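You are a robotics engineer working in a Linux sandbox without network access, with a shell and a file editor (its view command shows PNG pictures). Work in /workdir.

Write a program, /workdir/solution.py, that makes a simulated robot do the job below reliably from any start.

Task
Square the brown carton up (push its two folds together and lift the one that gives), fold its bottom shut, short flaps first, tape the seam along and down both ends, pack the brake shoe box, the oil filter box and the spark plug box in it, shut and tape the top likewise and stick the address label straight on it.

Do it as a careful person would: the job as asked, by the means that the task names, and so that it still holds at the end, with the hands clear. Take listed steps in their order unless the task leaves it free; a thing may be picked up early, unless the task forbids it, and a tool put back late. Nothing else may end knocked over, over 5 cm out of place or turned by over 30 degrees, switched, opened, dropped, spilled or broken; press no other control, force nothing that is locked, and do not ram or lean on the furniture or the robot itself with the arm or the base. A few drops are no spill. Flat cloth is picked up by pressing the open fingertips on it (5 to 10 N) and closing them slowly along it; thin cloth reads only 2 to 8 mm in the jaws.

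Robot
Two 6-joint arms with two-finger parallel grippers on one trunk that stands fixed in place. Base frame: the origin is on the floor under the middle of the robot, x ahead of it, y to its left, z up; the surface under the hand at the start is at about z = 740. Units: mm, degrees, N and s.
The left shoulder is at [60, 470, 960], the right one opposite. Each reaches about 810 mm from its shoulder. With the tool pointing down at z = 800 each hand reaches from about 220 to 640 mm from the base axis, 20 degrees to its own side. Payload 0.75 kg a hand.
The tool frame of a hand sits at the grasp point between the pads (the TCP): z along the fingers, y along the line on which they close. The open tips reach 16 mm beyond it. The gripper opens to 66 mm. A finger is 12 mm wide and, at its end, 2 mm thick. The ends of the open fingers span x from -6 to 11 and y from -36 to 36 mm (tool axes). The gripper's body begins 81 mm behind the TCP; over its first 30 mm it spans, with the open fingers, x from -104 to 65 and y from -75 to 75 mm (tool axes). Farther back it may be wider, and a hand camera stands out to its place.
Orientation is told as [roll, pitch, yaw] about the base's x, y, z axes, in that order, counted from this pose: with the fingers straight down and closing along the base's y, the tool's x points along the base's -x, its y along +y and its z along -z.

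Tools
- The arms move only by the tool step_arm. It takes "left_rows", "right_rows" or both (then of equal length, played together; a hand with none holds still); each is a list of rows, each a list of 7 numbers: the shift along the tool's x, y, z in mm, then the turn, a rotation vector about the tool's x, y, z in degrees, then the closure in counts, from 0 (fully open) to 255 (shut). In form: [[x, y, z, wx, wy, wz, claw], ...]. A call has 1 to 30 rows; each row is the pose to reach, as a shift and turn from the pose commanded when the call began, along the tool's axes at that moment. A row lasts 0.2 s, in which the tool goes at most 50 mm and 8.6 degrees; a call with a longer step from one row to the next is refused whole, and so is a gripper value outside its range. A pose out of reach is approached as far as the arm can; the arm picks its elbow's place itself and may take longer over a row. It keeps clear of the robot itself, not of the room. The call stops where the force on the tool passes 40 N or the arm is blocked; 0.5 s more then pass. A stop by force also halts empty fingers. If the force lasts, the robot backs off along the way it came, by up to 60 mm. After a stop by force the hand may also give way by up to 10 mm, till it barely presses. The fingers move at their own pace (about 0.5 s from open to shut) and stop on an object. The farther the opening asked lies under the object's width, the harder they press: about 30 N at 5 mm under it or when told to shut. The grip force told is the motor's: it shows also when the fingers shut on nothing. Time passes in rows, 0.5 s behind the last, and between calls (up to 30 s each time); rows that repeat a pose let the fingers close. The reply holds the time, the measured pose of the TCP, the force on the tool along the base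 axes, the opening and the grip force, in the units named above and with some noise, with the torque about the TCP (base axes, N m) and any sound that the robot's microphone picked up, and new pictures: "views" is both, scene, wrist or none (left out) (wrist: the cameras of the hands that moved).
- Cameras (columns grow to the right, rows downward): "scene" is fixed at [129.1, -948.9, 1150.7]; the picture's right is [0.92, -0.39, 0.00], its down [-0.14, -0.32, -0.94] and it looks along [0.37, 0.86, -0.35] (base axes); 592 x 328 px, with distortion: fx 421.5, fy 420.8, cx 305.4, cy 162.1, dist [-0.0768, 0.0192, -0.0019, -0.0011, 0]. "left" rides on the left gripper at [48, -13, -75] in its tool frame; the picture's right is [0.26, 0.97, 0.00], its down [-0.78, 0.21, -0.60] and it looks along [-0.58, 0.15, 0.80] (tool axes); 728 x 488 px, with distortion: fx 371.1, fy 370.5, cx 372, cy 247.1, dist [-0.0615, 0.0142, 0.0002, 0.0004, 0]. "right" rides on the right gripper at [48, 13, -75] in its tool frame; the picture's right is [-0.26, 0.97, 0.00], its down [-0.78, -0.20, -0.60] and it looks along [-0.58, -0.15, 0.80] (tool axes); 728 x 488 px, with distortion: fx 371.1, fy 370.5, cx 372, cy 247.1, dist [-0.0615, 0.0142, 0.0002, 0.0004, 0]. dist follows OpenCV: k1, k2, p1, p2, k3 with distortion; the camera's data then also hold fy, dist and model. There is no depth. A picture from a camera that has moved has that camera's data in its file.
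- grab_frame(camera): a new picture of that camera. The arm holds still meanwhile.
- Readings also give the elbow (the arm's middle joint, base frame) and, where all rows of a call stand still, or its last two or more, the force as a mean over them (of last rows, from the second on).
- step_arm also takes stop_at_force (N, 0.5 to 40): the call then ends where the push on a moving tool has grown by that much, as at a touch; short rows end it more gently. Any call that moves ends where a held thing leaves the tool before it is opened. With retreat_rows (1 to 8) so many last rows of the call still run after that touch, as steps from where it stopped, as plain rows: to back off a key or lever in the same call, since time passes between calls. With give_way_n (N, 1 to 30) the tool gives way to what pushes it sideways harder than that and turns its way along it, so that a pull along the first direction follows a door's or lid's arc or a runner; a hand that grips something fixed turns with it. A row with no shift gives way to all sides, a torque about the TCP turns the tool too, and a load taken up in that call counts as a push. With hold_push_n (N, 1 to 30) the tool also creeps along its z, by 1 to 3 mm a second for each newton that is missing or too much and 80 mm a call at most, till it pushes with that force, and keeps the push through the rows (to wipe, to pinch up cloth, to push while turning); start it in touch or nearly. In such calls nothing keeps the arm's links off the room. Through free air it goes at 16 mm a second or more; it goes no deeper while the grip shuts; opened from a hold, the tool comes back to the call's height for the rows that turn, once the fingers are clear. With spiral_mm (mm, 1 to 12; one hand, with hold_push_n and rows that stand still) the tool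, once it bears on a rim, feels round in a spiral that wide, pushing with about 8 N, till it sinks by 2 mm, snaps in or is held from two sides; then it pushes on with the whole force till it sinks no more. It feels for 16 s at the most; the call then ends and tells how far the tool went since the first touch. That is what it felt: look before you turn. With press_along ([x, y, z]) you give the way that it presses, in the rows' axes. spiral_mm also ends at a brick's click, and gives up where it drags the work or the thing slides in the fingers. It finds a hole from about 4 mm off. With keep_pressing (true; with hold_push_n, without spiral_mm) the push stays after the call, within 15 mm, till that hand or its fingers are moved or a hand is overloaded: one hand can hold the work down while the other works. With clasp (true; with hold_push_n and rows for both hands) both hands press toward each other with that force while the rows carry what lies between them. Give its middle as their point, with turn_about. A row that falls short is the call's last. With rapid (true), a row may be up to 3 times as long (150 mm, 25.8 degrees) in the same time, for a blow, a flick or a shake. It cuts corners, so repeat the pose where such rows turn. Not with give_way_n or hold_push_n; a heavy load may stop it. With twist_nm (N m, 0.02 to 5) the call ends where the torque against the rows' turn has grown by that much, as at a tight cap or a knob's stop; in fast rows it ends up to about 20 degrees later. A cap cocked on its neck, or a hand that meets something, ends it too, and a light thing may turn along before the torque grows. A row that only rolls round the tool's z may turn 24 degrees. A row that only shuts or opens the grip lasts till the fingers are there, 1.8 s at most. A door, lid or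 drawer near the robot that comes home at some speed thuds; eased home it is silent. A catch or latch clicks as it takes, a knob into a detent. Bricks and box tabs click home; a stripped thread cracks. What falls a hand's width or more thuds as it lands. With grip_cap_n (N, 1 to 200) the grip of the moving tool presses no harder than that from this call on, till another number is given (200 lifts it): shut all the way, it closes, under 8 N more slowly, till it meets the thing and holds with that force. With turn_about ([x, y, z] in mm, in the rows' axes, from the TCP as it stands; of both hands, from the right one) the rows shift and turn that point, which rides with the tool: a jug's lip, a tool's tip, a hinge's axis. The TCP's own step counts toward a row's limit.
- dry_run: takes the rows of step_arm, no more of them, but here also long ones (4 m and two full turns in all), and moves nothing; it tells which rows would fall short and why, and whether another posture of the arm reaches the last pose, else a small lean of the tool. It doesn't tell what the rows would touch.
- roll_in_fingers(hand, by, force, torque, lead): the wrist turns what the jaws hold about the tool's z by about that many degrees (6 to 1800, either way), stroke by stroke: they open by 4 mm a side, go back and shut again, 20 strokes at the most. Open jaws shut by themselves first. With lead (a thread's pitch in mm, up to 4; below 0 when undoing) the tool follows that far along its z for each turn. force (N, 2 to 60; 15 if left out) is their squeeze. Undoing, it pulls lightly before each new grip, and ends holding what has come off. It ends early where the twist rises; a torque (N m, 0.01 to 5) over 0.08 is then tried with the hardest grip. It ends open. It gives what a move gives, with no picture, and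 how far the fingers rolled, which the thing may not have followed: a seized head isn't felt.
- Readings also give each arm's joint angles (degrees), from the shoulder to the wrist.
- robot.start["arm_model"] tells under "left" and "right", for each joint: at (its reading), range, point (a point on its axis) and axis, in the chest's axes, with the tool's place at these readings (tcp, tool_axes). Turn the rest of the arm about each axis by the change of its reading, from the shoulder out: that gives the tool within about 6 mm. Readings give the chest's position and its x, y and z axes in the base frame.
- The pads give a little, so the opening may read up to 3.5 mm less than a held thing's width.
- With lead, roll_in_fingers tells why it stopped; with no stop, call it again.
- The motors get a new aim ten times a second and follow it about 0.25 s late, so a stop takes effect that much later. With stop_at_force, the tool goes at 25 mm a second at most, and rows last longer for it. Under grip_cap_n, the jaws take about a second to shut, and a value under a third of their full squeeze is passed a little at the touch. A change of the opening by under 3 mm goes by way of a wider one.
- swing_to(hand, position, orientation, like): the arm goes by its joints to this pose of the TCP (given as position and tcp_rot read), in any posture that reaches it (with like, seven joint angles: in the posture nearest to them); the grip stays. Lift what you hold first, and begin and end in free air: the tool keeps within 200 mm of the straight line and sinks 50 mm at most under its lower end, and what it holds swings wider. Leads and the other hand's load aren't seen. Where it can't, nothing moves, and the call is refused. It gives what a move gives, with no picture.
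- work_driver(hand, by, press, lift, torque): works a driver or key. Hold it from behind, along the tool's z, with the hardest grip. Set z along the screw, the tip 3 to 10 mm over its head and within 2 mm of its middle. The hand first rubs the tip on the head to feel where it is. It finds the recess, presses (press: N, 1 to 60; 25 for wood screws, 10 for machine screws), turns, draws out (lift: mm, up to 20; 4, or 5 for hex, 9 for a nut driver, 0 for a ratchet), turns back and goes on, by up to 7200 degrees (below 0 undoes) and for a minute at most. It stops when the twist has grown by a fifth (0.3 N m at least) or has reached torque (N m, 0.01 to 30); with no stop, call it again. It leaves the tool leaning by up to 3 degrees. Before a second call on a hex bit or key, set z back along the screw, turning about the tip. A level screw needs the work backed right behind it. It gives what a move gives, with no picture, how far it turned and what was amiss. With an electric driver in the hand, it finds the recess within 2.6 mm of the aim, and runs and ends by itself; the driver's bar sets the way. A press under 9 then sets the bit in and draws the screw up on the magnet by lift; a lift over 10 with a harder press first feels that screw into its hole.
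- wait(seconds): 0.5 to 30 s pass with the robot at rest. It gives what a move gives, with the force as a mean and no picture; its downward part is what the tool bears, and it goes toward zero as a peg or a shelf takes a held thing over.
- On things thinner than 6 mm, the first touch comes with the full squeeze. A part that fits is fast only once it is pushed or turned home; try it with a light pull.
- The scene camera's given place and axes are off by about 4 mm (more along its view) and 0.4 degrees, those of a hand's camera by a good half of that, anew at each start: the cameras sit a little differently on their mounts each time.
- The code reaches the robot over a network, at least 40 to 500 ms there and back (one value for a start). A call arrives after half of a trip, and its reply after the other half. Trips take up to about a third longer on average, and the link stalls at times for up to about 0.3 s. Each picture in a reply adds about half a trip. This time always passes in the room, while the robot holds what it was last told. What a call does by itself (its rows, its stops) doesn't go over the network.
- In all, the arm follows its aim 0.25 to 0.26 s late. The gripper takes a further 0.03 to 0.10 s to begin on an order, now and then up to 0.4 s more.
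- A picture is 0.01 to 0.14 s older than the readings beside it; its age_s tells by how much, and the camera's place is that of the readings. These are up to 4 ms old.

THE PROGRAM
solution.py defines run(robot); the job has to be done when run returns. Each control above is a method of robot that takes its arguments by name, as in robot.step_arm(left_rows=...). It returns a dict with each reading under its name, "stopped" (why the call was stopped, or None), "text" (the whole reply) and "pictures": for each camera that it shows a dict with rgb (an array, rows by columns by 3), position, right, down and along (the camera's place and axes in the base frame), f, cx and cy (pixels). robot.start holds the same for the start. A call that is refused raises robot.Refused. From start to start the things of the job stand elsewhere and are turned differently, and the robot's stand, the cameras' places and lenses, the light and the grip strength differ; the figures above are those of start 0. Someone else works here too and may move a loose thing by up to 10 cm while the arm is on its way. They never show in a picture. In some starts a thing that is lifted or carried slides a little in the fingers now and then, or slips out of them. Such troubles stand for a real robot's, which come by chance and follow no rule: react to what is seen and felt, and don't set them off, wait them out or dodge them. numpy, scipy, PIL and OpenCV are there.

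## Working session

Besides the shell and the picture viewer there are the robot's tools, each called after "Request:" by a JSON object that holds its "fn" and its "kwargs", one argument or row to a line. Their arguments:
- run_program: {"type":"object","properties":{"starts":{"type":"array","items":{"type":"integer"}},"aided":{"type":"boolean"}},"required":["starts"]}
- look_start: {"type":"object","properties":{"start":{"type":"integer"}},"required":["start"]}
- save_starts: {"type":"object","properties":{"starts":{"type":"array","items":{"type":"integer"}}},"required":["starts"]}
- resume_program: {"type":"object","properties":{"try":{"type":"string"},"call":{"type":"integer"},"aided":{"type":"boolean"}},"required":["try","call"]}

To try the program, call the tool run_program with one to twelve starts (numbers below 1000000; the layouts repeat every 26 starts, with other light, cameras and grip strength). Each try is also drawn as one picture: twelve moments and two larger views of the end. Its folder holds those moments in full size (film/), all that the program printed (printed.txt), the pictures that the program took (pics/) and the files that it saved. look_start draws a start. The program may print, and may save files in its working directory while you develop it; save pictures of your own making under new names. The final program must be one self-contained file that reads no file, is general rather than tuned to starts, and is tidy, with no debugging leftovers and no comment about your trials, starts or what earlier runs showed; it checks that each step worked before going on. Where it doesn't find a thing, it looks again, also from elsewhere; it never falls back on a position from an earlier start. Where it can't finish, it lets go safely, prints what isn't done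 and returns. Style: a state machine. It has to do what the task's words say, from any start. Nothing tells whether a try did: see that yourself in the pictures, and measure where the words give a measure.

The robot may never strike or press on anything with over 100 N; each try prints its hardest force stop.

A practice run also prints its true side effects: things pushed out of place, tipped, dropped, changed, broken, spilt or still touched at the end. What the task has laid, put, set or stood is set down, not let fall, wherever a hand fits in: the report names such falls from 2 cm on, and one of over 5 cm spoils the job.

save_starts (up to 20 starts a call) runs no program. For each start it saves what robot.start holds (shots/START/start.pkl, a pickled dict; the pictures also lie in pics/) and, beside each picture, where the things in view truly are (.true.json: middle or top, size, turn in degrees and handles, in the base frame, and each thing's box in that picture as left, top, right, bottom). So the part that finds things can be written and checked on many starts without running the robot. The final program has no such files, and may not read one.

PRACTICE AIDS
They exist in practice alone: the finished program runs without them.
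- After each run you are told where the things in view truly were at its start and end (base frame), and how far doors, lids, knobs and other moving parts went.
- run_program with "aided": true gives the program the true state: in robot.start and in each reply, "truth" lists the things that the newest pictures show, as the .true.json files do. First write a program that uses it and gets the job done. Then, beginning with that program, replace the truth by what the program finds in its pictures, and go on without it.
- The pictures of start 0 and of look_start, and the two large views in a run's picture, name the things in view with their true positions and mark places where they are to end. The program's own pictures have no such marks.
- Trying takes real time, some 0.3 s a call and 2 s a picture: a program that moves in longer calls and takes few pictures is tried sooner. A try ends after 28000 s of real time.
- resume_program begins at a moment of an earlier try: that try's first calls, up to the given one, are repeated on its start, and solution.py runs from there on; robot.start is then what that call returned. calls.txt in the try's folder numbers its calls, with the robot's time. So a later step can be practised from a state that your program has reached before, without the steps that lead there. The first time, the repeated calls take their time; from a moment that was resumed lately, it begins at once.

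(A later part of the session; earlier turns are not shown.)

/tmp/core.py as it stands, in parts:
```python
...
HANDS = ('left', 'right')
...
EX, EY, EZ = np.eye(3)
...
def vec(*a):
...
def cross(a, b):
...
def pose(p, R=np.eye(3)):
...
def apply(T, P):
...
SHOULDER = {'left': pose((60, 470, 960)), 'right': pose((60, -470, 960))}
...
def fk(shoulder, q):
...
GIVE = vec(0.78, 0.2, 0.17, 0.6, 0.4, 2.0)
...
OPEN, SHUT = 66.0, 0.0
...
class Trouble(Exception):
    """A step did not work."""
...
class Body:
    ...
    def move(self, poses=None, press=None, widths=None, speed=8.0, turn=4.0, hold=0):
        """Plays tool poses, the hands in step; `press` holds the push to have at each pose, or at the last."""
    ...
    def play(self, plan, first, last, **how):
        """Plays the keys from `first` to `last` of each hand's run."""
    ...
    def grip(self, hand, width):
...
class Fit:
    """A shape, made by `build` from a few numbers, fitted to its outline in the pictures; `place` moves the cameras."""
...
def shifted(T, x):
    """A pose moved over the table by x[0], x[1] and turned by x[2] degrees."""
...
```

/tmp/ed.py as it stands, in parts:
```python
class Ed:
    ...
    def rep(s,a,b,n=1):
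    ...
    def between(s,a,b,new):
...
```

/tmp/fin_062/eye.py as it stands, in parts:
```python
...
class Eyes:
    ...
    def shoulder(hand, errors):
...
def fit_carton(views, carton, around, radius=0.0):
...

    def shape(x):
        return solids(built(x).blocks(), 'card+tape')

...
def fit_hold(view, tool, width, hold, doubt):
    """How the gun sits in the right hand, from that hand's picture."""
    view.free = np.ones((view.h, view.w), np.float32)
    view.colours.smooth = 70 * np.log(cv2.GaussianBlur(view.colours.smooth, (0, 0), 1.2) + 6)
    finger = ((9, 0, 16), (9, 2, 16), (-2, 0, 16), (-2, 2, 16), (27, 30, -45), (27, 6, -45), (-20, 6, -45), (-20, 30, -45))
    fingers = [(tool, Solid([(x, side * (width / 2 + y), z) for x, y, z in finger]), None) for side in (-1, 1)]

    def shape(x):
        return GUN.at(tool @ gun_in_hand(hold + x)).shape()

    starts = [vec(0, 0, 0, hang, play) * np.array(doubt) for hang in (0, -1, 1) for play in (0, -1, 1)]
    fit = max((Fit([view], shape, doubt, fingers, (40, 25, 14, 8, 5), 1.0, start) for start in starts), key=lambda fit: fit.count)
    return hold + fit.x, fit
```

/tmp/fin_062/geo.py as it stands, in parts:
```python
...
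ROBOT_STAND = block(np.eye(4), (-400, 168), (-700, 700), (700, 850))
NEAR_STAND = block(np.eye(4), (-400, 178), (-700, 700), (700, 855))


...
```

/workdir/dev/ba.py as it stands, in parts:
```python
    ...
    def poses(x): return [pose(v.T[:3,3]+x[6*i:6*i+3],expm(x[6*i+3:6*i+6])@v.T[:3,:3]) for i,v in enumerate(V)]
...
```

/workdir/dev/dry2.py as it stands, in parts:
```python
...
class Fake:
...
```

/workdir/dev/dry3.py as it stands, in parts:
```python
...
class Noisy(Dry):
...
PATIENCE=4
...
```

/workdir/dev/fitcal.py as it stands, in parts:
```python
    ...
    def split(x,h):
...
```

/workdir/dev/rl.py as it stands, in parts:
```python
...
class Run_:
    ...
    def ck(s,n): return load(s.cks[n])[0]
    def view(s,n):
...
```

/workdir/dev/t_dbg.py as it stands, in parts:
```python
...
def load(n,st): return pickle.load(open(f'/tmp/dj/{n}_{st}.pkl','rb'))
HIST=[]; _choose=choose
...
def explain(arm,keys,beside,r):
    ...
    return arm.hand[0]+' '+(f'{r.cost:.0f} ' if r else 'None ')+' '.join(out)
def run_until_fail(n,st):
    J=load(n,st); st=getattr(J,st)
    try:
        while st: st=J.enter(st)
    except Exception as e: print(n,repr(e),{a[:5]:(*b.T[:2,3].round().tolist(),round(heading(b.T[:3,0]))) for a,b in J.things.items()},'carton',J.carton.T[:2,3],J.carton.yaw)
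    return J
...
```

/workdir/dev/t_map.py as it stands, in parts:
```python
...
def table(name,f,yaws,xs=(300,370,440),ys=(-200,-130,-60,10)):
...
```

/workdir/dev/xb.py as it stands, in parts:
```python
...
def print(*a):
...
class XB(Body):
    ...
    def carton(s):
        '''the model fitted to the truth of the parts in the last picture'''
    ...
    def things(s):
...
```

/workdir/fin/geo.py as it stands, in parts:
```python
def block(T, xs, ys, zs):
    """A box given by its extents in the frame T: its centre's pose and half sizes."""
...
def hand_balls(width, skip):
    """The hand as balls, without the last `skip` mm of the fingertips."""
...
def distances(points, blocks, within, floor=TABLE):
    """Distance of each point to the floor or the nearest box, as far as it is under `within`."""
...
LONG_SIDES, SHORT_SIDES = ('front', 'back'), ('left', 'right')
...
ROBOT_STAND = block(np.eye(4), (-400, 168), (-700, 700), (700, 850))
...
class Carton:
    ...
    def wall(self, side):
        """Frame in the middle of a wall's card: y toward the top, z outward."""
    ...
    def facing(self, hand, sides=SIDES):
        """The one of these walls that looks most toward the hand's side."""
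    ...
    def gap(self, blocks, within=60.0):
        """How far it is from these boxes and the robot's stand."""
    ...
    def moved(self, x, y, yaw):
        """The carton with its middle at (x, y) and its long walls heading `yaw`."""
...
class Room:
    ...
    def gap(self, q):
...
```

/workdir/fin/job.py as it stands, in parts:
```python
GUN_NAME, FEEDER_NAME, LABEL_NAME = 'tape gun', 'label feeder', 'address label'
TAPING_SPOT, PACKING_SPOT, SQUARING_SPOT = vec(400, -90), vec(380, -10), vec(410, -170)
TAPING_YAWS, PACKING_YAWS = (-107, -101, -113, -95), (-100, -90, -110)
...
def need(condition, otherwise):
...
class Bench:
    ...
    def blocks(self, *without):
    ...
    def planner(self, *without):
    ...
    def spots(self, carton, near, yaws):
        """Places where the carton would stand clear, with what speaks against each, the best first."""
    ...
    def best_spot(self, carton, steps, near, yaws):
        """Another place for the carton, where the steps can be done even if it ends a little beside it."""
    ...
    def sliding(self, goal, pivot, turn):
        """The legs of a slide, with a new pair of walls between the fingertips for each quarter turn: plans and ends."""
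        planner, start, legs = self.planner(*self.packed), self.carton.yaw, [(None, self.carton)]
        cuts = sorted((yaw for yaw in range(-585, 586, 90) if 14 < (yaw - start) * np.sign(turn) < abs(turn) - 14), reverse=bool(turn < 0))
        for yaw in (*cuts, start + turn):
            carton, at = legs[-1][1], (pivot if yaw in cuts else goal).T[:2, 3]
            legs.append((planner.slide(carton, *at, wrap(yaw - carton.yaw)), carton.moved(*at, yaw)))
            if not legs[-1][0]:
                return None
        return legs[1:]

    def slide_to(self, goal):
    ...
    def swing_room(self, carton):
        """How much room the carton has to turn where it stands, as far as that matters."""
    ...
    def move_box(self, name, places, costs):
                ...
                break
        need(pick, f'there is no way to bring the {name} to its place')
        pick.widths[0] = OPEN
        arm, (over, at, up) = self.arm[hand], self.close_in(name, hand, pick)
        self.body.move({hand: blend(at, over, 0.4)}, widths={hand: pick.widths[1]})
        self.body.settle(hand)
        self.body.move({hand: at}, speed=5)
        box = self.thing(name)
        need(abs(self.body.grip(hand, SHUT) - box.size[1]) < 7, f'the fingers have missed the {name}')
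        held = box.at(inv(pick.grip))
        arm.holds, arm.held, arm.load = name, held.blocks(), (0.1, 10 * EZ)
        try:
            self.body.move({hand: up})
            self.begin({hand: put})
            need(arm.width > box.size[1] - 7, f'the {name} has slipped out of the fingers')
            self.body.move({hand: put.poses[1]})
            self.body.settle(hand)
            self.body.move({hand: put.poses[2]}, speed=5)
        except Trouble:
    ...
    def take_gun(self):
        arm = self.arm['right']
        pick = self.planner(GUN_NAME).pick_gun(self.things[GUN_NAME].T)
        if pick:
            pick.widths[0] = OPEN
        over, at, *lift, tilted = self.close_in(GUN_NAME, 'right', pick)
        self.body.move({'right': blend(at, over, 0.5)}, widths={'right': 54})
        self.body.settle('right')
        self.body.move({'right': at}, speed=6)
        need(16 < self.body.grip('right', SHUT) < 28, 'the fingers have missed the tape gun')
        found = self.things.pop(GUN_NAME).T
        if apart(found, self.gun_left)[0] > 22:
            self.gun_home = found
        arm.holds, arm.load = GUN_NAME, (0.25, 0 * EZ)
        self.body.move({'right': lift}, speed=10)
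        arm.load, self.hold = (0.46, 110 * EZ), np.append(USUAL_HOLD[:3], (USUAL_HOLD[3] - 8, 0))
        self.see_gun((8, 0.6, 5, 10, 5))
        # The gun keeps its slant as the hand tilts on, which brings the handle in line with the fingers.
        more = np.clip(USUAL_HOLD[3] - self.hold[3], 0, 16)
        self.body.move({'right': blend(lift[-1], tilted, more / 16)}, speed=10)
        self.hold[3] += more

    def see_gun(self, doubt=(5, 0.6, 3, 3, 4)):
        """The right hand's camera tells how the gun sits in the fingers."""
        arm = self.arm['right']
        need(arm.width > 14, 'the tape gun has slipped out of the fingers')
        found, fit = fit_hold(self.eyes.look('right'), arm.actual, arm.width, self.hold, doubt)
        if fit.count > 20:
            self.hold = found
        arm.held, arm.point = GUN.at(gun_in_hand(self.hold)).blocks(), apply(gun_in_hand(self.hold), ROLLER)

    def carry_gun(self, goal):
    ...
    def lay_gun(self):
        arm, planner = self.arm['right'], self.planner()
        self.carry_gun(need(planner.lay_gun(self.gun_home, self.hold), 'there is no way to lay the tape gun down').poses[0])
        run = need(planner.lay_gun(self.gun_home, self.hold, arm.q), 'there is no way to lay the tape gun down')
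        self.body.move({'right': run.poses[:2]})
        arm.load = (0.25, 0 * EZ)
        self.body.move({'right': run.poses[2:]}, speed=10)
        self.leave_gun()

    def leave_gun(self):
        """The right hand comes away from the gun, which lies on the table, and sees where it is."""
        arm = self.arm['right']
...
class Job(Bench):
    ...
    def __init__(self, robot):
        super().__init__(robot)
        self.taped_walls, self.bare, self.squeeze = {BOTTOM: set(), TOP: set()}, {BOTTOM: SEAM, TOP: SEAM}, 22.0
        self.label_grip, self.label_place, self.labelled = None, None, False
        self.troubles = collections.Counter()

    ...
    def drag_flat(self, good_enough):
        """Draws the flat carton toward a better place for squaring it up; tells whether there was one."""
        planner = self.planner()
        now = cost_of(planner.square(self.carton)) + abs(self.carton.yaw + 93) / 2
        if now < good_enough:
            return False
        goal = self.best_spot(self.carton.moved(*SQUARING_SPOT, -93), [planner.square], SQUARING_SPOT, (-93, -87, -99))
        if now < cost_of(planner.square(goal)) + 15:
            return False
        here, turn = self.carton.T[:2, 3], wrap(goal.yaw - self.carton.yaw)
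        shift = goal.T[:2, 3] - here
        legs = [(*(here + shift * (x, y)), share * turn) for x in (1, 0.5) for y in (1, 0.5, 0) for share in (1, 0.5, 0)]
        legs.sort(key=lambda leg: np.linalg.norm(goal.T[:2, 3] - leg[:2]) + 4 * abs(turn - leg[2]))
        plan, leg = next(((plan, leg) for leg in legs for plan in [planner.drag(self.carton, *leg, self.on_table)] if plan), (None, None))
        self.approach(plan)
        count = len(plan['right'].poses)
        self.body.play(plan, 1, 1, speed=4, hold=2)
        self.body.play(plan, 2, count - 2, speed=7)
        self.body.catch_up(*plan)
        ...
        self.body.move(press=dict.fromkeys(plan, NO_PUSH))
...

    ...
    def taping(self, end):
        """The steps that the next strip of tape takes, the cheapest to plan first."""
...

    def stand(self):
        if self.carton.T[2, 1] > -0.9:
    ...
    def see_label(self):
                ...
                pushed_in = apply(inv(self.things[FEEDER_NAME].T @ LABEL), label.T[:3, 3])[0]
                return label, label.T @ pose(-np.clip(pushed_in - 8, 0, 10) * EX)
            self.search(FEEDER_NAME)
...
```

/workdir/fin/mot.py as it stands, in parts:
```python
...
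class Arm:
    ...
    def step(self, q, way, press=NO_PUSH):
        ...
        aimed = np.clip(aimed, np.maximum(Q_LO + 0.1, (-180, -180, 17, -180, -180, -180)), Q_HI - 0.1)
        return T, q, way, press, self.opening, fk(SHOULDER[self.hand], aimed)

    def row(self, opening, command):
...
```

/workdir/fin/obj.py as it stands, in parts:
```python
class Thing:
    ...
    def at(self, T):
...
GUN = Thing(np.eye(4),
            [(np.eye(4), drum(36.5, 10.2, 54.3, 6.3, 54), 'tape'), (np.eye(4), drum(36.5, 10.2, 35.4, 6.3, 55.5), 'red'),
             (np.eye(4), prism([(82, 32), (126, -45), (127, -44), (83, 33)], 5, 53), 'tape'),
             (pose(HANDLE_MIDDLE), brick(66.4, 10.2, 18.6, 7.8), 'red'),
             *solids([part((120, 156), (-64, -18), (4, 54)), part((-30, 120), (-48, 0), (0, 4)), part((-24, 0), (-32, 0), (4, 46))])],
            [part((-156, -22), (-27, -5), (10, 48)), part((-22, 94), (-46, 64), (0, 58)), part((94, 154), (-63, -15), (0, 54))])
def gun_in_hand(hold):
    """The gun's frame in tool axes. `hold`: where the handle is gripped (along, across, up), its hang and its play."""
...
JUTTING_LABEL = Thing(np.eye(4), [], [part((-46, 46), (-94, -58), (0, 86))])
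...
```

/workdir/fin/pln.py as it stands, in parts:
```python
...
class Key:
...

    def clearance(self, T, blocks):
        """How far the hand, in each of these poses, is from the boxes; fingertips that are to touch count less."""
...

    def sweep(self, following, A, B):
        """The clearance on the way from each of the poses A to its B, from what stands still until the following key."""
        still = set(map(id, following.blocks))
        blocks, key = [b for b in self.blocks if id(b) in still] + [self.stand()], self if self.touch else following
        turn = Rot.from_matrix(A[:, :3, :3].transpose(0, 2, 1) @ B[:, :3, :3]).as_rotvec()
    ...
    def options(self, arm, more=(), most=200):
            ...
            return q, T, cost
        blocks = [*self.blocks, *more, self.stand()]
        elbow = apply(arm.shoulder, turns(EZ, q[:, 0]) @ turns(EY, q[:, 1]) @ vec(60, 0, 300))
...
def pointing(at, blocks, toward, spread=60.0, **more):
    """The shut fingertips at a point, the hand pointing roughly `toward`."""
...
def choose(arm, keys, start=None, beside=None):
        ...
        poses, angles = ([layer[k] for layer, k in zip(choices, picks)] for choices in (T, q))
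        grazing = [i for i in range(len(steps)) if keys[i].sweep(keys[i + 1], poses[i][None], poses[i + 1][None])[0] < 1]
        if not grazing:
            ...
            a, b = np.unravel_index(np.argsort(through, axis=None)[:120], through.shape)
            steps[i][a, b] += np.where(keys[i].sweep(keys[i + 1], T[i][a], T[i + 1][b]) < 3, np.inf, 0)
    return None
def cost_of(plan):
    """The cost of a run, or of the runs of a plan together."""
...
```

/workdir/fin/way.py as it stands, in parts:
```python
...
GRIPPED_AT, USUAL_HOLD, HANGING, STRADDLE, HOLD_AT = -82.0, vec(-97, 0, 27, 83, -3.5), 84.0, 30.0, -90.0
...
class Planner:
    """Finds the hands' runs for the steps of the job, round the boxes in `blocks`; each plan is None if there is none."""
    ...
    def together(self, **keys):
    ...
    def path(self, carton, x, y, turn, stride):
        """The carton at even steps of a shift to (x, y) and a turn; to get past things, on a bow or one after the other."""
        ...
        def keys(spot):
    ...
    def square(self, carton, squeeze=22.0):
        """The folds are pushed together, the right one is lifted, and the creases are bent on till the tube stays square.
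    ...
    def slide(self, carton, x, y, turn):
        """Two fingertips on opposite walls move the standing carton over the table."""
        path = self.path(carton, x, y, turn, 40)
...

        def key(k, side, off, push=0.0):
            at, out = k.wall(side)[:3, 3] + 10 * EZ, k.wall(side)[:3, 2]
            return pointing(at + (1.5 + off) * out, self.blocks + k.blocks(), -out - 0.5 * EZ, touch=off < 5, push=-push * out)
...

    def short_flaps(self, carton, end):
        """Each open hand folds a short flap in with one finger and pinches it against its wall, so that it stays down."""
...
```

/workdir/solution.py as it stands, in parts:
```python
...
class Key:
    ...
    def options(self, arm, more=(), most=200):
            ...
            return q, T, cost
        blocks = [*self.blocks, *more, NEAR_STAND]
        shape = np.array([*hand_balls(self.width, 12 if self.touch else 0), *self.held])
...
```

```bash
cd /workdir/dev; cat > t_tmp.py <<'E'
from ed import Ed
with Ed('pln.py') as e:
    e.between('''    def stand(self):''','''    def clearance''','''    def stand(self, arm):
        """The robot's stand, with room for the command, which lies beside the hand when that pushes."""
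        lever = self.poses[0, :3, 3] - arm.shoulder[:3, 3]
        swing = math.radians(GIVE[0] * cross(lever, self.push)[2] / 1000)
        return pose((10 + max(0.8 * swing * lever[1], 0), 0, 5)) @ ROBOT_STAND[0], ROBOT_STAND[1]

''')
    e.rep("*more, self.stand()]","*more, self.stand(arm)]")
    e.rep("def sweep(self, following, A, B):","def sweep(self, arm, following, A, B):")
    e.rep("+ [self.stand()], self if","+ [self.stand(arm)], self if")
    e.rep("keys[i].sweep(keys[i + 1], poses[i][None], poses[i + 1][None])[0] < 1]","keys[i].sweep(arm, keys[i + 1], poses[i][None], poses[i + 1][None]) < 1]")
    e.rep("keys[i].sweep(keys[i + 1], T[i][a]","keys[i].sweep(arm, keys[i + 1], T[i][a]")
with Ed('eye.py') as e:
    e.between('''    def shape(x):
        return GUN.at(tool @ gun_in_hand(hold + x))''','''    return hold + fit.x, fit''','''    def near(guess, doubt):
        def shape(x):
            return GUN.at(tool @ gun_in_hand(guess + x)).shape()

        starts = [vec(0, 0, 0, hang, play) * np.array(doubt) for hang in (0, -1, 1) for play in (0, -1, 1)]
        fit = max((Fit([view], shape, doubt, fingers, (40, 25, 14, 8, 5), 1.0, start) for start in starts), key=lambda fit: fit.count)
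        return guess + fit.x, fit

    found = near(hold, doubt)
    if found[1].support > 0.27:
        return found
    slides = itertools.product((0, -15, 15), [0], (-14, 0, 14, 28), [0], [0])
    slid = max((near(hold + slide, (8, 0.6, 5, 8, 4)) for slide in slides), key=lambda pair: pair[1].count)
''')
    e.rep("    return hold + fit.x, fit","    return slid if slid[1].count > 1.35 * found[1].count else found")
with Ed('job.py') as e:
    e.rep('''        if fit.count > 20:
            self.hold = found''','''        if fit.support > 0.22:
            self.hold = found''')
    e.rep('''        self.see_gun((8, 0.6, 5, 10, 5))
        # The gun keeps''','''        self.see_gun((8, 0.6, 5, 10, 5))
        need((np.abs(self.hold - USUAL_HOLD)[:3] < (25, 10, 14)).all(), 'the tape gun has slid in the fingers')
        # The gun keeps''')
    e.between('''        arm, planner = self.arm['right'], self.planner()
        self.carry_gun(need(planner.lay_gun''','''        self.body.move({'right': run.poses[:2]})''','''        arm, planner = self.arm['right'], self.planner()

        def laying(start=None):
            homes = (shifted(self.gun_home, by) for by in ((0, 0, 0), (0, 0, 12), (0, 0, -12), (0, 25, 0), (0, -25, 0)))
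            runs = filter(None, (planner.lay_gun(home, self.hold, start) for home in homes))
            return need(next(runs, None), 'there is no way to lay the tape gun down')

        self.carry_gun(laying().poses[0])
        run = laying(arm.q)
''')
    e.rep('''        self.body.grip(hand, SHUT)
        self.body.play(plan, 3, 5, speed=5)
''','''        if self.body.grip(hand, SHUT) > 3.5:
            self.body.grip(hand, plan[hand].widths[0])
            self.body.move({hand: plan[hand].poses[1::-1]}, speed=5)
            self.pinch_short += 4
            raise Trouble('the fingers have caught the feeder')
        self.body.play(plan, 3, 5, speed=5)
''')
    e.rep("np.clip(pushed_in - 8, 0, 10) * EX)","np.clip(pushed_in - 8 + self.pinch_short, self.pinch_short, 12) * EX)")
    e.rep("self.label_grip, self.label_place, self.labelled = None, None, False","self.label_grip, self.label_place, self.labelled, self.pinch_short = None, None, False, 0")
E
python3 t_tmp.py; grep -n "def shifted" -A4 ../fin/*.py; grep -h -A0 'take_label.*grip' ../runs/06[01]*/det.txt | sed -E 's/.*\| //' | head; cat > t_tmp.py <<'E'
from rl import *
R=Run_('062_start71')
for n,h0 in ((395,(-97,0,27,75,0)),(401,(-93,0,27,83,0)),(152,(-97,0,27,75,0))):
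    v=R.view(n); T,w=v.m['tool']['right']; t=time.time()
    h,f=fit_hold(v,T,w,vec(*h0),(8,.6,5,10,5)); print(n,h,f.support,f.count,time.time()-t)
J=R.ck(438); J.arm['right'].whim=0
for hold in ((-93,0,56,67,0),(-93,0,56,83,0),(-120,0,27,83,0),(-97,0,12,83,0),(-97,0,27,97,0)):
    print(hold,cost_of(J.planner().lay_gun(J.gun_home,vec(*hold))))
R=Run_('062_start52'); J=R.ck(482); t=time.time()
yaw=TAPING_YAWS[0]+180*('right' in J.taped_walls[J.end])
g=J.best_spot(J.carton.moved(*J.carton.T[:2,3],yaw),J.taping(J.end),TAPING_SPOT,TAPING_YAWS); print(g.T[:2,3],g.yaw,time.time()-t, J.carton.T[:2,3],J.carton.yaw,J.carton.gap(J.blocks(*J.packed)))
sp=J.spots(J.carton,TAPING_SPOT,[0]); print(len(sp),[(k.T[:2,3].round().tolist(),round(c,1),round(J.swing_room(k))) for c,k in sp[:30]])
E
python3 t_tmp.py
```

```text
../fin/per.py:208:def shifted(T, x):
../fin/per.py-209-    """A pose moved over the table by x[0], x[1] and turned by x[2] degrees."""
../fin/per.py-210-    return pose(T[:3, 3] + (x[0], x[1], 0), rz(x[2]) @ T[:3, :3])
../fin/per.py-211-
../fin/per.py-212-
l at[490.  72. 813.] lag[-0.4 -2.1 -1.9] p[0. 0. 0.] F[-5.  5.  2.] w3.7
395 [-93.3   0.   56.3  67.2  -0.2] 0.7252747252747253 132 13.398993730545044
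401 [-98.2  -0.3  56.   69.1  -0. ] 0.5051020408163265 99 14.354172706604004
152 [-94.8   1.   24.6  69.5   0.2] 0.44656488549618323 117 1.0469369888305664
(-93, 0, 56, 67, 0) 13.061533149353528
(-93, 0, 56, 83, 0) 6.236055821060672
(-120, 0, 27, 83, 0) 8.933468455854683
(-97, 0, 12, 83, 0) inf
(-97, 0, 27, 97, 0) 3.9878474839799507
[ 320. -230.] -107.0 3.5895133018493652 [333.1 -55.7] 71.85883129884398 0.8758084286947394
18 [([340.0, -230.0], np.float64(8.9), 151), ([400.0, -230.0], np.float64(9.5), 123), ([420.0, -230.0], np.float64(9.6), 119), ([380.0, -230.0], np.float64(9.6), 130), ([360.0, -230.0], np.float64(9.8), 139), ([440.0, -230.0], np.float64(9.8), 113), ([460.0, -230.0], np.float64(10.1), 110), ([480.0, -230.0], np.float64(10.5), 110), ([320.0, -230.0], np.float64(10.7), 152), ([340.0, -210.0], np.float64(11.5), 136), ([320.0, -210.0], np.float64(11.9), 150), ([400.0, -210.0], np.float64(12.4), 104), ([420.0, -210.0], np.float64(12.5), 99), ([380.0, -210.0], np.float64(12.6), 112), ([360.0, -210.0], np.float64(12.9), 123), ([440.0, -210.0], np.float64(12.9), 94), ([460.0, -210.0], np.float64(13.2), 90), ([480.0, -210.0], np.float64(13.5), 90)]
```

```bash
cd /workdir/dev; grep -h -E 'take_label.*grip' ../runs/0[45]*/det.txt | sed -E 's/.*\| //' | head; cat > dck.py <<'E'
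# dry run from a checkpoint of a real run: dck.py RUN n [seed]
exec(open('/workdir/dev/dry3.py').read().split("PATIENCE=4")[0]); PATIENCE=4
import zlib,glob
class Un(pickle.Unpickler):
    def persistent_load(s,p): return None if p=='ROBOT' else globals().get(p,object)
def from_ck(run,n,seed=0):
    f=sorted(glob.glob(f'/workdir/runs/{run}/ck{int(n):03d}_*'),key=os.path.getmtime)[-1]
    K,name,_=Un(io.BytesIO(zlib.decompress(open(f,'rb').read()))).load()
    R=Fake(0); J=R.job=Noisy(R); J.__dict__.update(K.__dict__); J.body.robot=R; J.n=99; J.seed=999; J.rng=np.random.default_rng(seed); J.line=''; J.when=None; J.hang=75; J.troubles.clear()
    for h,a in J.arm.items(): R.T[h]=a.sent.copy(); R.q[h]=a.q_read.copy(); R.w[h]=a.width; a.whim=0
    if LABEL_NAME in J.things: J.things[LABEL_NAME]=JUTTING_LABEL.at(J.things[LABEL_NAME].T)
    return J,getattr(J,name)
if __name__=='__main__':
    J,st=from_ck(*sys.argv[1:3]); t=time.time()
    if len(sys.argv)>3:
        _e=Noisy.enter
        def enter(s,state):
            if state.__name__==sys.argv[3]: return None
            return _e(s,state)
        Noisy.enter=enter
    J.run(st); print(sys.argv[1],f'cpu {time.time()-t:.0f}',J.line)
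E
(timeout 500 python3 dck.py 062_start52 482 > /tmp/a1.txt 2>&1 &) ; for a in "53 98" "73 79" "54 83"; do set -- $a; timeout 170 python3 dck.py 062_start$1 $2 fold_short 2>&1 | tail -n +2 | cut -c1-300; done; cat /tmp/a1.txt | cut -c1-300
```

```text
062_start53 cpu 27  square[drag 410,-290,-109][drag 410,-292,-93] stand[to 396,-92,-107]
062_start73 cpu 31  square[drag 407,-210,-41][drag 350,-212,-87] stand[to 376,-132,-107]
062_start54 cpu 34  square
      !square: Trouble('there is no place where the arms can work on the carton') enter:74>square:456>drag_flat:70>drag_flat:489>best_spot:181
      square
      !square: Trouble('there is no place where the arms can work on the carton') enter:74>square:456>drag_flat:70>drag_flat:489>best_spot:181
      square
      !square: Trouble('there is no place where the arms can work on the carton') enter:74>square:456>drag_flat:70>drag_flat:489>best_spot:181
      square
      !square: Trouble('there is no place where the arms can work on the carton') enter:74>square:456>drag_flat:70>drag_flat:489>best_spot:181
     
Not done: shutting and taping the top, sticking the label on straight
062_start52 cpu 71  turn[slide 320,-230,-107]
      !turn: Trouble('there is no way to slide the carton to its place') turn:637>slide_to:69>slide_to:210
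      turn[slide 320,-10,-101]
      !turn: Trouble('there is no way to slide the carton to its place') turn:637>slide_to:69>slide_to:210
      turn[slide 320,-70,-95]
      !turn: Trouble('there is no way to slide the carton to its place') turn:637>slide_to:69>slide_to:210
      turn[slide 320,-110,-95]
      !turn: Trouble('there is no way to slide the carton to its place') turn:637>slide_to:69>slide_to:210
     
```

```bash
cd /workdir/dev; cat > t_tmp.py <<'E'
exec(open('/workdir/dev/dck.py').read().split("if __name__")[0])
src=open('/workdir/dev/t_dbg.py').read(); exec(src[src.index('HIST=[]'):src.index('def run_until')])
J,st=from_ck('062_start52',482)
P=J.planner(*J.packed)
for goal in ((340,-230,72),(330,-230,45),(330,-230,90),(330,-200,135)):
    HIST.clear(); t=time.time()
    print(goal,'path',bool(P.path(J.carton,goal[0],goal[1],goal[2]-72,40)),cost_of(P.slide(J.carton,goal[0],goal[1],goal[2]-72)),round(time.time()-t,1))
    for h in HIST: print('   ',explain(*h)[:330])
for piv in ((340,-230),(330,-220),(350,-250),(380,-270)):
  for a,b in ((72,135),(135,225),(225,253),(72,45),(45,-45),(-45,-107)):
    k=J.carton.moved(*piv,a); HIST.clear()
    print(piv,a,b,'path',bool(P.path(k,*piv,b-a,40)),round(cost_of(P.slide(k,*piv,b-a)),0),[explain(*h)[:200] for h in HIST if not h[3]])
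E
python3 t_tmp.py
```

```text
(340, -230, 72) path True 8.445120469214425 2.3
    l 5 1126/400 1104/400 1104/400 1140/400 1056/374 955/321 804/272 598/158 598/160 658/400
    r 3 1333/379 1325/290 1325/284 1340/216 1306/159 1332/169 1292/237 1290/328 1290/335 1309/400
(330, -230, 45) path True inf 1.2
    l None 1126/400 1104/400 1104/400 1140/400 1040/369 926/311 727/210 580/142 487/72 371/22 292/1 166/0[ -55.   58.   58.  -49.   24. -161.]@[ 407. -137.  809.] 166/0[ -55.   58.   58.  -49.   24. -161.]@[ 407. -137.  809.] 165/0[ -53.   57.   59.  -51.   25. -157.]@[ 420. -124.  809.]
(330, -230, 90) path True 4.436647710223733 2.4
    l 2 1126/400 1104/400 1104/400 1135/400 1101/362 1068/317 1045/251 923/223 923/230 1015/400
    r 3 1333/379 1325/290 1325/284 1333/281 1364/296 1300/345 1356/398 1383/400 1383/400 1401/400
(330, -200, 135) path True 27.23926156807314 2.4
    l 23 1126/400 1104/400 1104/400 1267/400 1339/317 1274/197 1294/92 990/14 990/14 1028/125
    r 4 1333/379 1325/290 1325/284 1367/385 1323/400 1358/400 1278/400 1116/400 1116/400 1093/400
(340, -230) 72 135 path True 19.0 []
(340, -230) 135 225 path True inf ['l None 158/33 143/0[ -58.   60.   66. -132.   23.  155.]@[ 392. -161.  810.] 143/0[ -58.   60.   66. -132.   23.  155.]@[ 392. -161.  810.] 255/26 441/109 598/179 770/259 769/270 763/183 705/70 705/70']
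(340, -230) 225 253 path True inf ['l None 184/0[-52.  58.  64. -88.  21.  96.]@[ 432. -125.  812.] 178/0[-53.  58.  63. -88.  20.   5.]@[ 422. -136.  809.] 178/0[-53.  58.  63. -88.  20.   5.]@[ 422. -136.  809.] 397/24 664/170 664/172']
(340, -230) 72 45 path True inf ['l None 659/400 602/162 602/160 355/20 178/0[-53.  58.  63. -88.  20.   5.]@[ 422. -136.  809.] 178/0[-53.  58.  63. -88.  20.   5.]@[ 422. -136.  809.] 184/0[-52.  58.  64. -88.  21.  96.]@[ 432. -125']
(340, -230) 45 -45 path True inf ['l None 797/255 705/70 705/70 763/183 769/270 770/259 598/179 441/109 255/26 143/0[ -58.   60.   66. -132.   23.  155.]@[ 392. -161.  810.] 143/0[ -58.   60.   66. -132.   23.  155.]@[ 392. -161.  810.']
(340, -230) -45 -107 path True 19.0 []
(330, -220) 72 135 path True 28.0 []
(330, -220) 135 225 path True 65.0 []
(330, -220) 225 253 path True inf ['l None 231/4 215/0[ -55.   56.   62.  -53.   23. -156.]@[ 407. -127.  809.] 215/0[ -55.   56.   62.  -53.   23. -156.]@[ 407. -127.  809.] 439/57 708/202 708/206 729/400']
(330, -220) 72 45 path True inf ['l None 683/400 673/206 673/205 397/53 215/0[ -55.   56.   62.  -53.   23. -156.]@[ 407. -127.  809.] 215/0[ -55.   56.   62.  -53.   23. -156.]@[ 407. -127.  809.] 231/4']
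(330, -220) 45 -45 path True 65.0 []
(330, -220) -45 -107 path True 28.0 []
(350, -250) 72 135 path True 26.0 []
(350, -250) 135 225 path True inf ['l None 57/5 57/0[-58.  64.  50. -69.  18. 163.]@[ 400. -181.  810.] 57/0[-58.  64.  50. -69.  18. 163.]@[ 400. -181.  810.] 178/12 307/76 446/154 557/222 579/263 531/207 498/103 498/103 638/226']
(350, -250) 225 253 path True inf ['l None 76/0[ -57.   61.   51.  -19.   19. -167.]@[ 438. -144.  809.] 67/0[ -58.   62.   49.  -14.   19. -155.]@[ 426. -156.  809.] 67/0[ -58.   62.   49.  -14.   19. -155.]@[ 426. -156.  809.] 242/1 5']
(350, -250) 72 45 path True inf ['l None 519/282 474/78 474/78 244/1 67/0[ -58.   62.   49.  -14.   19. -155.]@[ 426. -156.  809.] 67/0[ -58.   62.   49.  -14.   19. -155.]@[ 426. -156.  809.] 76/0[ -57.   61.   51.  -19.   19. -167.]']
(350, -250) 45 -45 path True inf ['l None 638/226 498/103 498/103 531/207 579/263 557/222 446/154 307/76 178/12 57/0[-58.  64.  50. -69.  18. 163.]@[ 400. -181.  810.] 57/0[-58.  64.  50. -69.  18. 163.]@[ 400. -181.  810.] 57/5']
(350, -250) -45 -107 path True 24.0 []
(380, -270) 72 135 path True 53.0 []
(380, -270) 135 225 path True inf ['l None 0/0[ -55.   73.   39.  -93.   19. -172.]@[ 442. -188.  807.] 0/0[ -57.   74.   37.  -90.   18. -177.]@[ 429. -200.  807.] 0/0[ -57.   74.   37.  -90.   18. -177.]@[ 429. -200.  807.] 0/0[ -57. ']
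(380, -270) 225 253 path True inf ['l None 0/0[-51.  71.  42. -95.  23. 173.]@[ 468. -164.  808.] 0/0[-53.  72.  40. -94.  21. 171.]@[ 455. -177.  808.] 0/0[-53.  72.  40. -94.  21. 171.]@[ 455. -177.  808.] 95/0[ -58.   63.   61. -158.']
(380, -270) 72 45 path True inf ['l None 322/116 303/21 303/21 95/0[ -58.   63.   60. -157.   15.  -11.]@[ 434. -158.  804.] 0/0[-53.  72.  40. -94.  21. 171.]@[ 455. -177.  808.] 0/0[-53.  72.  40. -94.  21. 171.]@[ 455. -177.  808.]']
(380, -270) 45 -45 path True inf ['l None 390/221 216/117 216/117 296/185 291/191 266/161 213/98 102/9 0/0[ -57.   69.   48. -109.   18. -175.]@[ 415. -190.  808.] 0/0[ -57.   74.   37.  -90.   18. -177.]@[ 429. -200.  807.] 0/0[ -57. ']
(380, -270) -45 -107 path True 44.0 []
```

```bash
cd /workdir/dev; cat > t_tmp2.py <<'E'
exec(open('/workdir/dev/dck.py').read().split("if __name__")[0])
src=open('/workdir/dev/t_dbg.py').read(); exec(src[src.index('HIST=[]'):src.index('def run_until')])
J,st=from_ck('062_start54',83)
P=J.planner()
sp=J.spots(J.carton.moved(400,-170,-93),SQUARING_SPOT,(-93,-87,-99)); print(len(sp),sorted({tuple(k.T[:2,3].round().astype(int).tolist()) for c,k in sp}))
for g in ((350,-170,-87),(350,-210,-87),(370,-230,-87),(350,-230,-81),(330,-190,-81),(390,-230,-99)):
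    HIST.clear(); print(g,cost_of(P.square(J.carton.moved(*g))))
    for h in HIST[:2]+HIST[6:10]: print('   ',explain(*h)[:130])
E
python3 t_tmp2.py
```

```text
138 [(330, -250), (330, -230), (330, -210), (330, -190), (330, -170), (330, -150), (330, -130), (350, -250), (350, -230), (350, -210), (350, -190), (350, -170), (350, -150), (350, -130), (370, -250), (370, -230), (370, -210), (370, -190), (370, -170), (370, -150), (370, -130), (390, -250), (390, -230), (390, -210), (390, -190), (390, -170), (390, -150), (410, -250), (410, -230), (410, -210), (410, -190), (410, -170), (410, -150), (430, -250), (430, -230), (430, -210), (430, -190), (430, -170), (430, -150), (450, -250), (450, -230), (450, -210), (450, -190), (450, -170), (450, -150), (470, -250), (470, -230), (470, -210), (470, -190), (470, -170), (470, -150)]
(350, -170, -87) inf
    l None 1/0[ -47.   37.  110.  -97.   27. -142.]@[335.  42. 780.] 1/0[ -48.   42.  108. -103.   27. -135.]@[336.  37. 752.] 1/0[ -4
    l None 1/0[-46.  37. 109. -95.  28.  37.]@[342.  42. 780.] 1/0[ -47.   42.  107. -101.   28.   43.]@[343.  37. 752.] 1/0[ -48.   4
    l None 1/0[ -45.   39.  105.  -82.   35. -147.]@[338.  42. 780.] 1/0[ -45.   43.  103.  -87.   34. -142.]@[338.  37. 752.] 1/0[ -4
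    l None 1/0[ -51.   35.  113. -117.   21. -132.]@[333.  41. 780.] 1/0[ -51.   40.  111. -125.   22. -124.]@[334.  36. 752.] 1/0[ -5
    l None 1/0[-44.  39. 104. -81.  35.  32.]@[344.  41. 780.] 1/0[-44.  44. 102. -85.  34.  37.]@[345.  36. 752.] 1/0[-45.  45. 100. 
    l None 1/1 1/0[ -50.   41.  110. -122.   22.   54.]@[341.  37. 752.] 1/0[ -51.   41.  109. -121.   21.   52.]@[341.  28. 752.] 1/0
(350, -210, -87) inf
    l None 1/0[ -51.   40.  102.  -91.   25. -151.]@[335.   2. 780.] 1/0[ -51.   45.  100.  -97.   25. -145.]@[336.  -3. 752.] 1/0[ -5
    l None 1/0[-50.  41. 101. -89.  25.  27.]@[342.   2. 780.] 1/0[-51.  45.  99. -95.  25.  33.]@[343.  -3. 752.] 1/0[-51.  46.  97. 
    l None 1/0[ -48.   42.   97.  -78.   33. -155.]@[338.   2. 780.] 1/0[ -49.   47.   95.  -82.   32. -151.]@[338.  -3. 752.] 1/0[ -4
    l None 1/0[ -54.   39.  105. -111.   17. -142.]@[333.   1. 780.] 1/0[ -55.   43.  103. -119.   18. -134.]@[334.  -4. 752.] 1/0[ -5
    l None 1/0[-48.  43.  96. -77.  34.  24.]@[344.   1. 780.] 1/0[-48.  47.  94. -81.  33.  28.]@[345.  -4. 752.] 1/0[-49.  48.  92. 
    l None 1/1 1/0[ -54.   44.  103. -116.   18.   44.]@[341.  -3. 752.] 1/0[ -54.   44.  101. -114.   18.   41.]@[341. -12. 752.] 1/0
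(370, -230, -87) inf
    l None 1/0[ -51.   44.   94.  -82.   25. -161.]@[355. -18. 780.] 1/0[ -51.   48.   92.  -87.   25. -156.]@[356. -23. 752.] 1/0[ -5
    l None 1/0[-50.  44.  93. -80.  26.  17.]@[362. -18. 780.] 1/0[-50.  49.  91. -85.  25.  22.]@[363. -23. 752.] 1/0[-51.  49.  89. 
    l None 1/0[ -48.   46.   89.  -72.   34. -163.]@[358. -18. 780.] 1/0[ -48.   50.   87.  -75.   33. -159.]@[358. -23. 752.] 1/0[ -4
    l None 1/0[ -54.   42.   98.  -97.   17. -156.]@[353. -19. 780.] 1/0[ -54.   46.   96. -105.   17. -148.]@[354. -24. 752.] 1/1 1/1
    l None 1/0[-47.  47.  88. -70.  35.  16.]@[364. -19. 780.] 1/0[-48.  51.  85. -73.  34.  19.]@[365. -24. 752.] 1/0[-49.  52.  83. 
    l None 1/0[-53.  42.  97. -94.  17.  22.]@[360. -18. 780.] 1/0[ -53.   47.   95. -102.   17.   30.]@[361. -23. 752.] 1/0[-54.  48.
(350, -230, -81) inf
    l None 1/1 1/1 1/0[ -58.   45.   98. -109.   17. -143.]@[316. -35. 752.] 1/0[ -58.   45.   98. -109.   17. -143.]@[316. -35. 752.]
    l None 1/1 1/0[ -56.   45.  100. -109.   18.   38.]@[321. -25. 752.] 1/0[ -57.   46.   97. -106.   18.   35.]@[322. -34. 752.] 1/0
    l None 1/1 1/1 1/1 1/1 1/1 1/1 1/1 1/1 1/1 1/1 1/1 1/1 1/1 1/1 0/0[ -56.   37.   84.  -75.   30. -177.]@[328. -99. 908.] 1/1 1/1 1
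    l None 0/0[ -60.   39.  105. -135.   11. -128.]@[311. -22. 780.] 1/0[ -61.   44.  102. -143.   13. -119.]@[312. -27. 752.] 0/0[ -6
    l None 1/1 1/0[-53.  46.  96. -90.  26.  29.]@[323. -25. 752.] 1/0[-54.  47.  93. -88.  25.  26.]@[325. -34. 752.] 1/0[-54.  47.  
    l None 0/0[ -59.   39.  104. -131.   11.   50.]@[318. -20. 780.] 1/0[ -60.   44.  102. -140.   13.   59.]@[319. -25. 752.] 0/0[ -6
(330, -190, -81) inf
(390, -230, -99) inf
    l None 1/0[ -43.   53.   73.  -60.   43. -172.]@[420. -20. 780.] 1/0[ -43.   57.   71.  -62.   42. -170.]@[419. -25. 752.] 1/0[ -4
    l None 1/0[-42.  54.  71. -59.  44.   7.]@[427. -21. 780.] 1/0[-43.  58.  69. -60.  43.   9.]@[426. -26. 752.] 1/0[-44.  59.  67. 
    l None 1/0[ -41.   58.   64.  -55.   54. -170.]@[422. -20. 780.] 1/0[ -42.   62.   61.  -56.   52. -169.]@[421. -25. 752.] 1/0[ -4
    l None 0/0[ -45.   50.   80.  -66.   33. -173.]@[418. -21. 780.] 1/0[ -45.   54.   78.  -69.   32. -170.]@[417. -25. 752.] 1/0[ -4
    l None 1/0[-41.  59.  61. -54.  55.   8.]@[429. -22. 780.] 1/0[-41.  63.  58. -55.  53.  10.]@[428. -27. 752.] 1/0[-42.  64.  56. 
    l None 1/0[-44.  51.  78. -65.  34.   5.]@[425. -20. 780.] 1/0[-45.  55.  76. -68.  32.   9.]@[424. -25. 752.] 1/0[-45.  56.  74. 
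```

```bash
cd /workdir/dev; cat > t_tmp.py <<'E'
from ed import Ed
with Ed('pln.py') as e:
    e.between('''    def stand(self, arm):''','''    def clearance''','')
    e.rep("*more, self.stand(arm)]","*more, NEAR_STAND]")
    e.rep("def sweep(self, arm, following, A, B):","def sweep(self, following, A, B):")
    e.rep("+ [self.stand(arm)], self if","+ [NEAR_STAND], self if")
    e.rep("keys[i].sweep(arm, keys[i + 1], poses","keys[i].sweep(keys[i + 1], poses")
    e.rep("keys[i].sweep(arm, keys[i + 1], T[i][a]","keys[i].sweep(keys[i + 1], T[i][a]")
with Ed('geo.py') as e:
    e.rep("PANEL = ","NEAR_STAND = block(np.eye(4), (-400, 178), (-700, 700), (700, 855))\nPANEL = ")
with Ed('mot.py') as e:
    e.rep('''        return T, q, way, press, self.opening, fk(SHOULDER[self.hand], aimed)
''','''        # A push puts the command beside the hand, but the robot takes none that is within its own stand.
        command, shape = fk(SHOULDER[self.hand], aimed), hand_balls(SHUT, 0)
        clear = (distances(apply(command, shape[:, :3]), [ROBOT_STAND], 60, -np.inf) - shape[:, 3]).min()
        return T, q, way, press, self.opening, pose(max(5 - clear, 0) * EX) @ command
''')
with Ed('way.py') as e:
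    e.between('''        def key(k, side, off, push=0.0):
            at, out = k.wall(side)[:3, 3] + 10 * EZ''','''    def short_flaps''','''        def keys(side, aside):
            def key(k, off, push=0.0):
                at, out = k.wall(side)[:3, 3] + 10 * EZ + k.T[:3, :3] @ aside, k.wall(side)[:3, 2]
                return pointing(at + (1.5 + off) * out, self.blocks + k.blocks(), -out - 0.5 * EZ, touch=off < 5, push=-push * out)

            return [key(carton, 20), key(carton, 2), *[key(k, 2, 4.5) for k in path], key(path[-1], 2), key(path[-1], 20)]

        halfway, best = carton.moved(x, y, carton.yaw + turn / 2), None
        sides = {hand: halfway.facing(hand) for hand in HANDS}
        along = EX if sides['left'] in LONG_SIDES else EZ
        for aside in (0, -35 * np.sign(halfway.T[0, :3] @ along)):
            best = min(best, self.together(**{hand: keys(side, aside * along) for hand, side in sides.items()}), key=cost_of)
            if cost_of(best) < 25:
                break
        return best

''')
    e.rep('''        """Two fingertips on opposite walls move the standing carton over the table."""''','''        """Two fingertips on opposite walls, in their middles or nearer to the robot, move the standing carton over the table."""''')
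with Ed('job.py') as e:
    e.rep('''        cuts = sorted((yaw for yaw in range(-585, 586, 90) if 14''','''        changes = np.arange(-585, 586, 90) + np.interp(pivot.T[1, 3], (-250, -110), (18, 0))
        cuts = sorted((yaw for yaw in changes if 14''')
E
python3 t_tmp.py; (timeout 500 python3 dck.py 062_start52 482 > /tmp/a1.txt 2>&1 &) ; for a in "54 83"; do set -- $a; timeout 170 python3 dck.py 062_start$1 $2 fold_short 2>&1 | tail -n +2 | cut -c1-300; done; sleep 45; cat /tmp/a1.txt | cut -c1-300
```

```text
062_start54 cpu 66  square[drag 330,-210,-86][drag 330,-192,-87][drag 334,-207,-88][drag 326,-192,-87]<46s> stand[to 328,-112,-90]
```

```bash
cd /workdir/dev; sed -i 's/if now < cost_of(planner.square(goal)) + 15:/if now < 1.3 * cost_of(planner.square(goal)) + 10:/' ../fin/job.py; sleep 20; cat /tmp/a1.txt | cut -c1-400
```

```text
Not done: shutting and taping the top, sticking the label on straight
062_start52 cpu 115  turn[slide 320,-230,-107]<30s>
      !turn: Trouble('there is no way to slide the carton to its place') turn:638>slide_to:69>slide_to:211
      turn[slide 320,-10,-101]<27s>
      !turn: Trouble('there is no way to slide the carton to its place') turn:638>slide_to:69>slide_to:211
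      turn[slide 320,-70,-95]<26s>
      !turn: Trouble('there is no way to slide the carton to its place') turn:638>slide_to:69>slide_to:211
      turn[slide 320,-110,-95]<31s>
      !turn: Trouble('there is no way to slide the carton to its place') turn:638>slide_to:69>slide_to:211
     
```

```bash
cd /workdir/dev; cat > t_tmp.py <<'E'
exec(open('/workdir/dev/dck.py').read().split("if __name__")[0])
src=open('/workdir/dev/t_dbg.py').read(); exec(src[src.index('HIST=[]'):src.index('def run_until')])
J,st=from_ck('062_start52',482)
_s=Planner.slide
def slide(s,c,x,y,t):
    HIST.clear(); r=_s(s,c,x,y,t); print('  ',c.T[:2,3].round(),round(c.yaw),'->',round(x),round(y),round(c.yaw+t),round(cost_of(r),0),'' if r else [' '.join(w.split('[')[0] for w in explain(*h).split() if '/' in w or len(w)==1) for h in HIST if not h[3]]); return r
Planner.slide=slide
try: J.slide_to(J.carton.moved(320,-230,-107))
except Trouble as e: print(e)
E
python3 t_tmp.py | cut -c1-260
```

```text
   [333. -56.] 72 -> 340 -230 -30 inf ['l 1090/65 1054/0 1054/0 1011/0 901/0 732/0 662/0 550/0 430/0 294/0 475/7 736/89 762/216 776/287 731/220 557/134 312/50 312/50 367/132', 'l 968/56 939/0 939/0 870/0 706/0 652/0 538/0 387/0 235/0 134/0 326/0 607/29 726/135
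   [333. -56.] 72 -> 340 -230 150 inf ['l 1126/400 1104/400 1104/400 1320/397 1341/282 1308/159 1274/54 981/4 622/0 622/0 627/41', 'l 1231/400 1198/400 1198/400 1357/369 1355/237 1354/98 1249/11 808/0 469/0 469/0 487/0']
   [333. -56.] 72 -> 360 -230 -30 inf ['l 1090/65 1054/0 1054/0 1009/0 891/0 761/0 705/0 565/0 430/0 278/0 441/35 690/150 746/273 711/256 665/186 505/88 241/8 241/8 260/62', 'l 968/56 939/0 939/0 862/0 712/0 636/0 503/0 372/0 250/0 140/0 326/14 531/72 676/165 
   [333. -56.] 72 -> 360 -230 150 inf ['l 1126/400 1104/400 1104/400 1316/398 1360/303 1305/176 1270/82 985/23 613/0 613/0 648/97', 'l 1231/400 1198/400 1198/400 1356/370 1344/258 1352/124 1217/35 849/0 467/0 467/0 467/20']
   [333. -56.] 72 -> 400 -230 -30 inf []
   [333. -56.] 72 -> 400 -230 150 31.0 
   [ 400. -230.] 150 -> 320 -230 253 inf ['l 170/0 134/0 134/0 393/47 662/186 764/277 780/203 733/59 475/0 300/0 300/0 348/4', 'l 346/64 275/4 275/4 582/131 775/255 790/241 747/118 610/11 330/0 137/0 137/0 194/0']
   [333. -56.] 72 -> 440 -230 -30 inf []
   [333. -56.] 72 -> 440 -230 150 30.0 
   [ 440. -230.] 150 -> 320 -230 253 inf ['l 46/0 19/0 19/0 170/0 328/105 377/220 430/236 488/123 449/6 300/0 300/0 348/4', 'l 229/0 178/0 178/0 381/36 429/165 434/233 412/194 370/75 276/0 137/0 137/0 194/0']
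   [333. -56.] 72 -> 380 -210 58 inf []
   [333. -56.] 72 -> 380 -210 148 27.0 
   [ 380. -210.] 148 -> 380 -210 238 inf []
   [333. -56.] 72 -> 440 -210 58 inf []
   [333. -56.] 72 -> 440 -210 148 23.0 
   [ 440. -210.] 148 -> 440 -210 238 inf []
   [333. -56.] 72 -> 333 -56 45 inf []
   [333. -56.] 72 -> 333 -56 135 inf []
   [333. -56.] 72 -> 320 -230 -30 inf ['l 1090/65 1054/0 1054/0 1005/0 875/0 759/0 704/0 567/0 435/0 335/0 485/0 777/49 851/161 849/257 780/261 614/179 351/91 351/91 426/199', 'l 968/56 939/0 939/0 848/0 733/0 639/0 503/0 378/0 255/0 149/0 331/0 630/1 797/80 8
   [333. -56.] 72 -> 320 -230 150 inf ['l 1126/400 1104/400 1104/400 1296/400 1360/308 1305/176 1270/63 987/0 597/0 597/0 658/0', 'l 1231/400 1198/400 1198/400 1356/381 1328/263 1352/124 1243/17 811/0 462/0 462/0 495/0']
there is no way to slide the carton to its place
```

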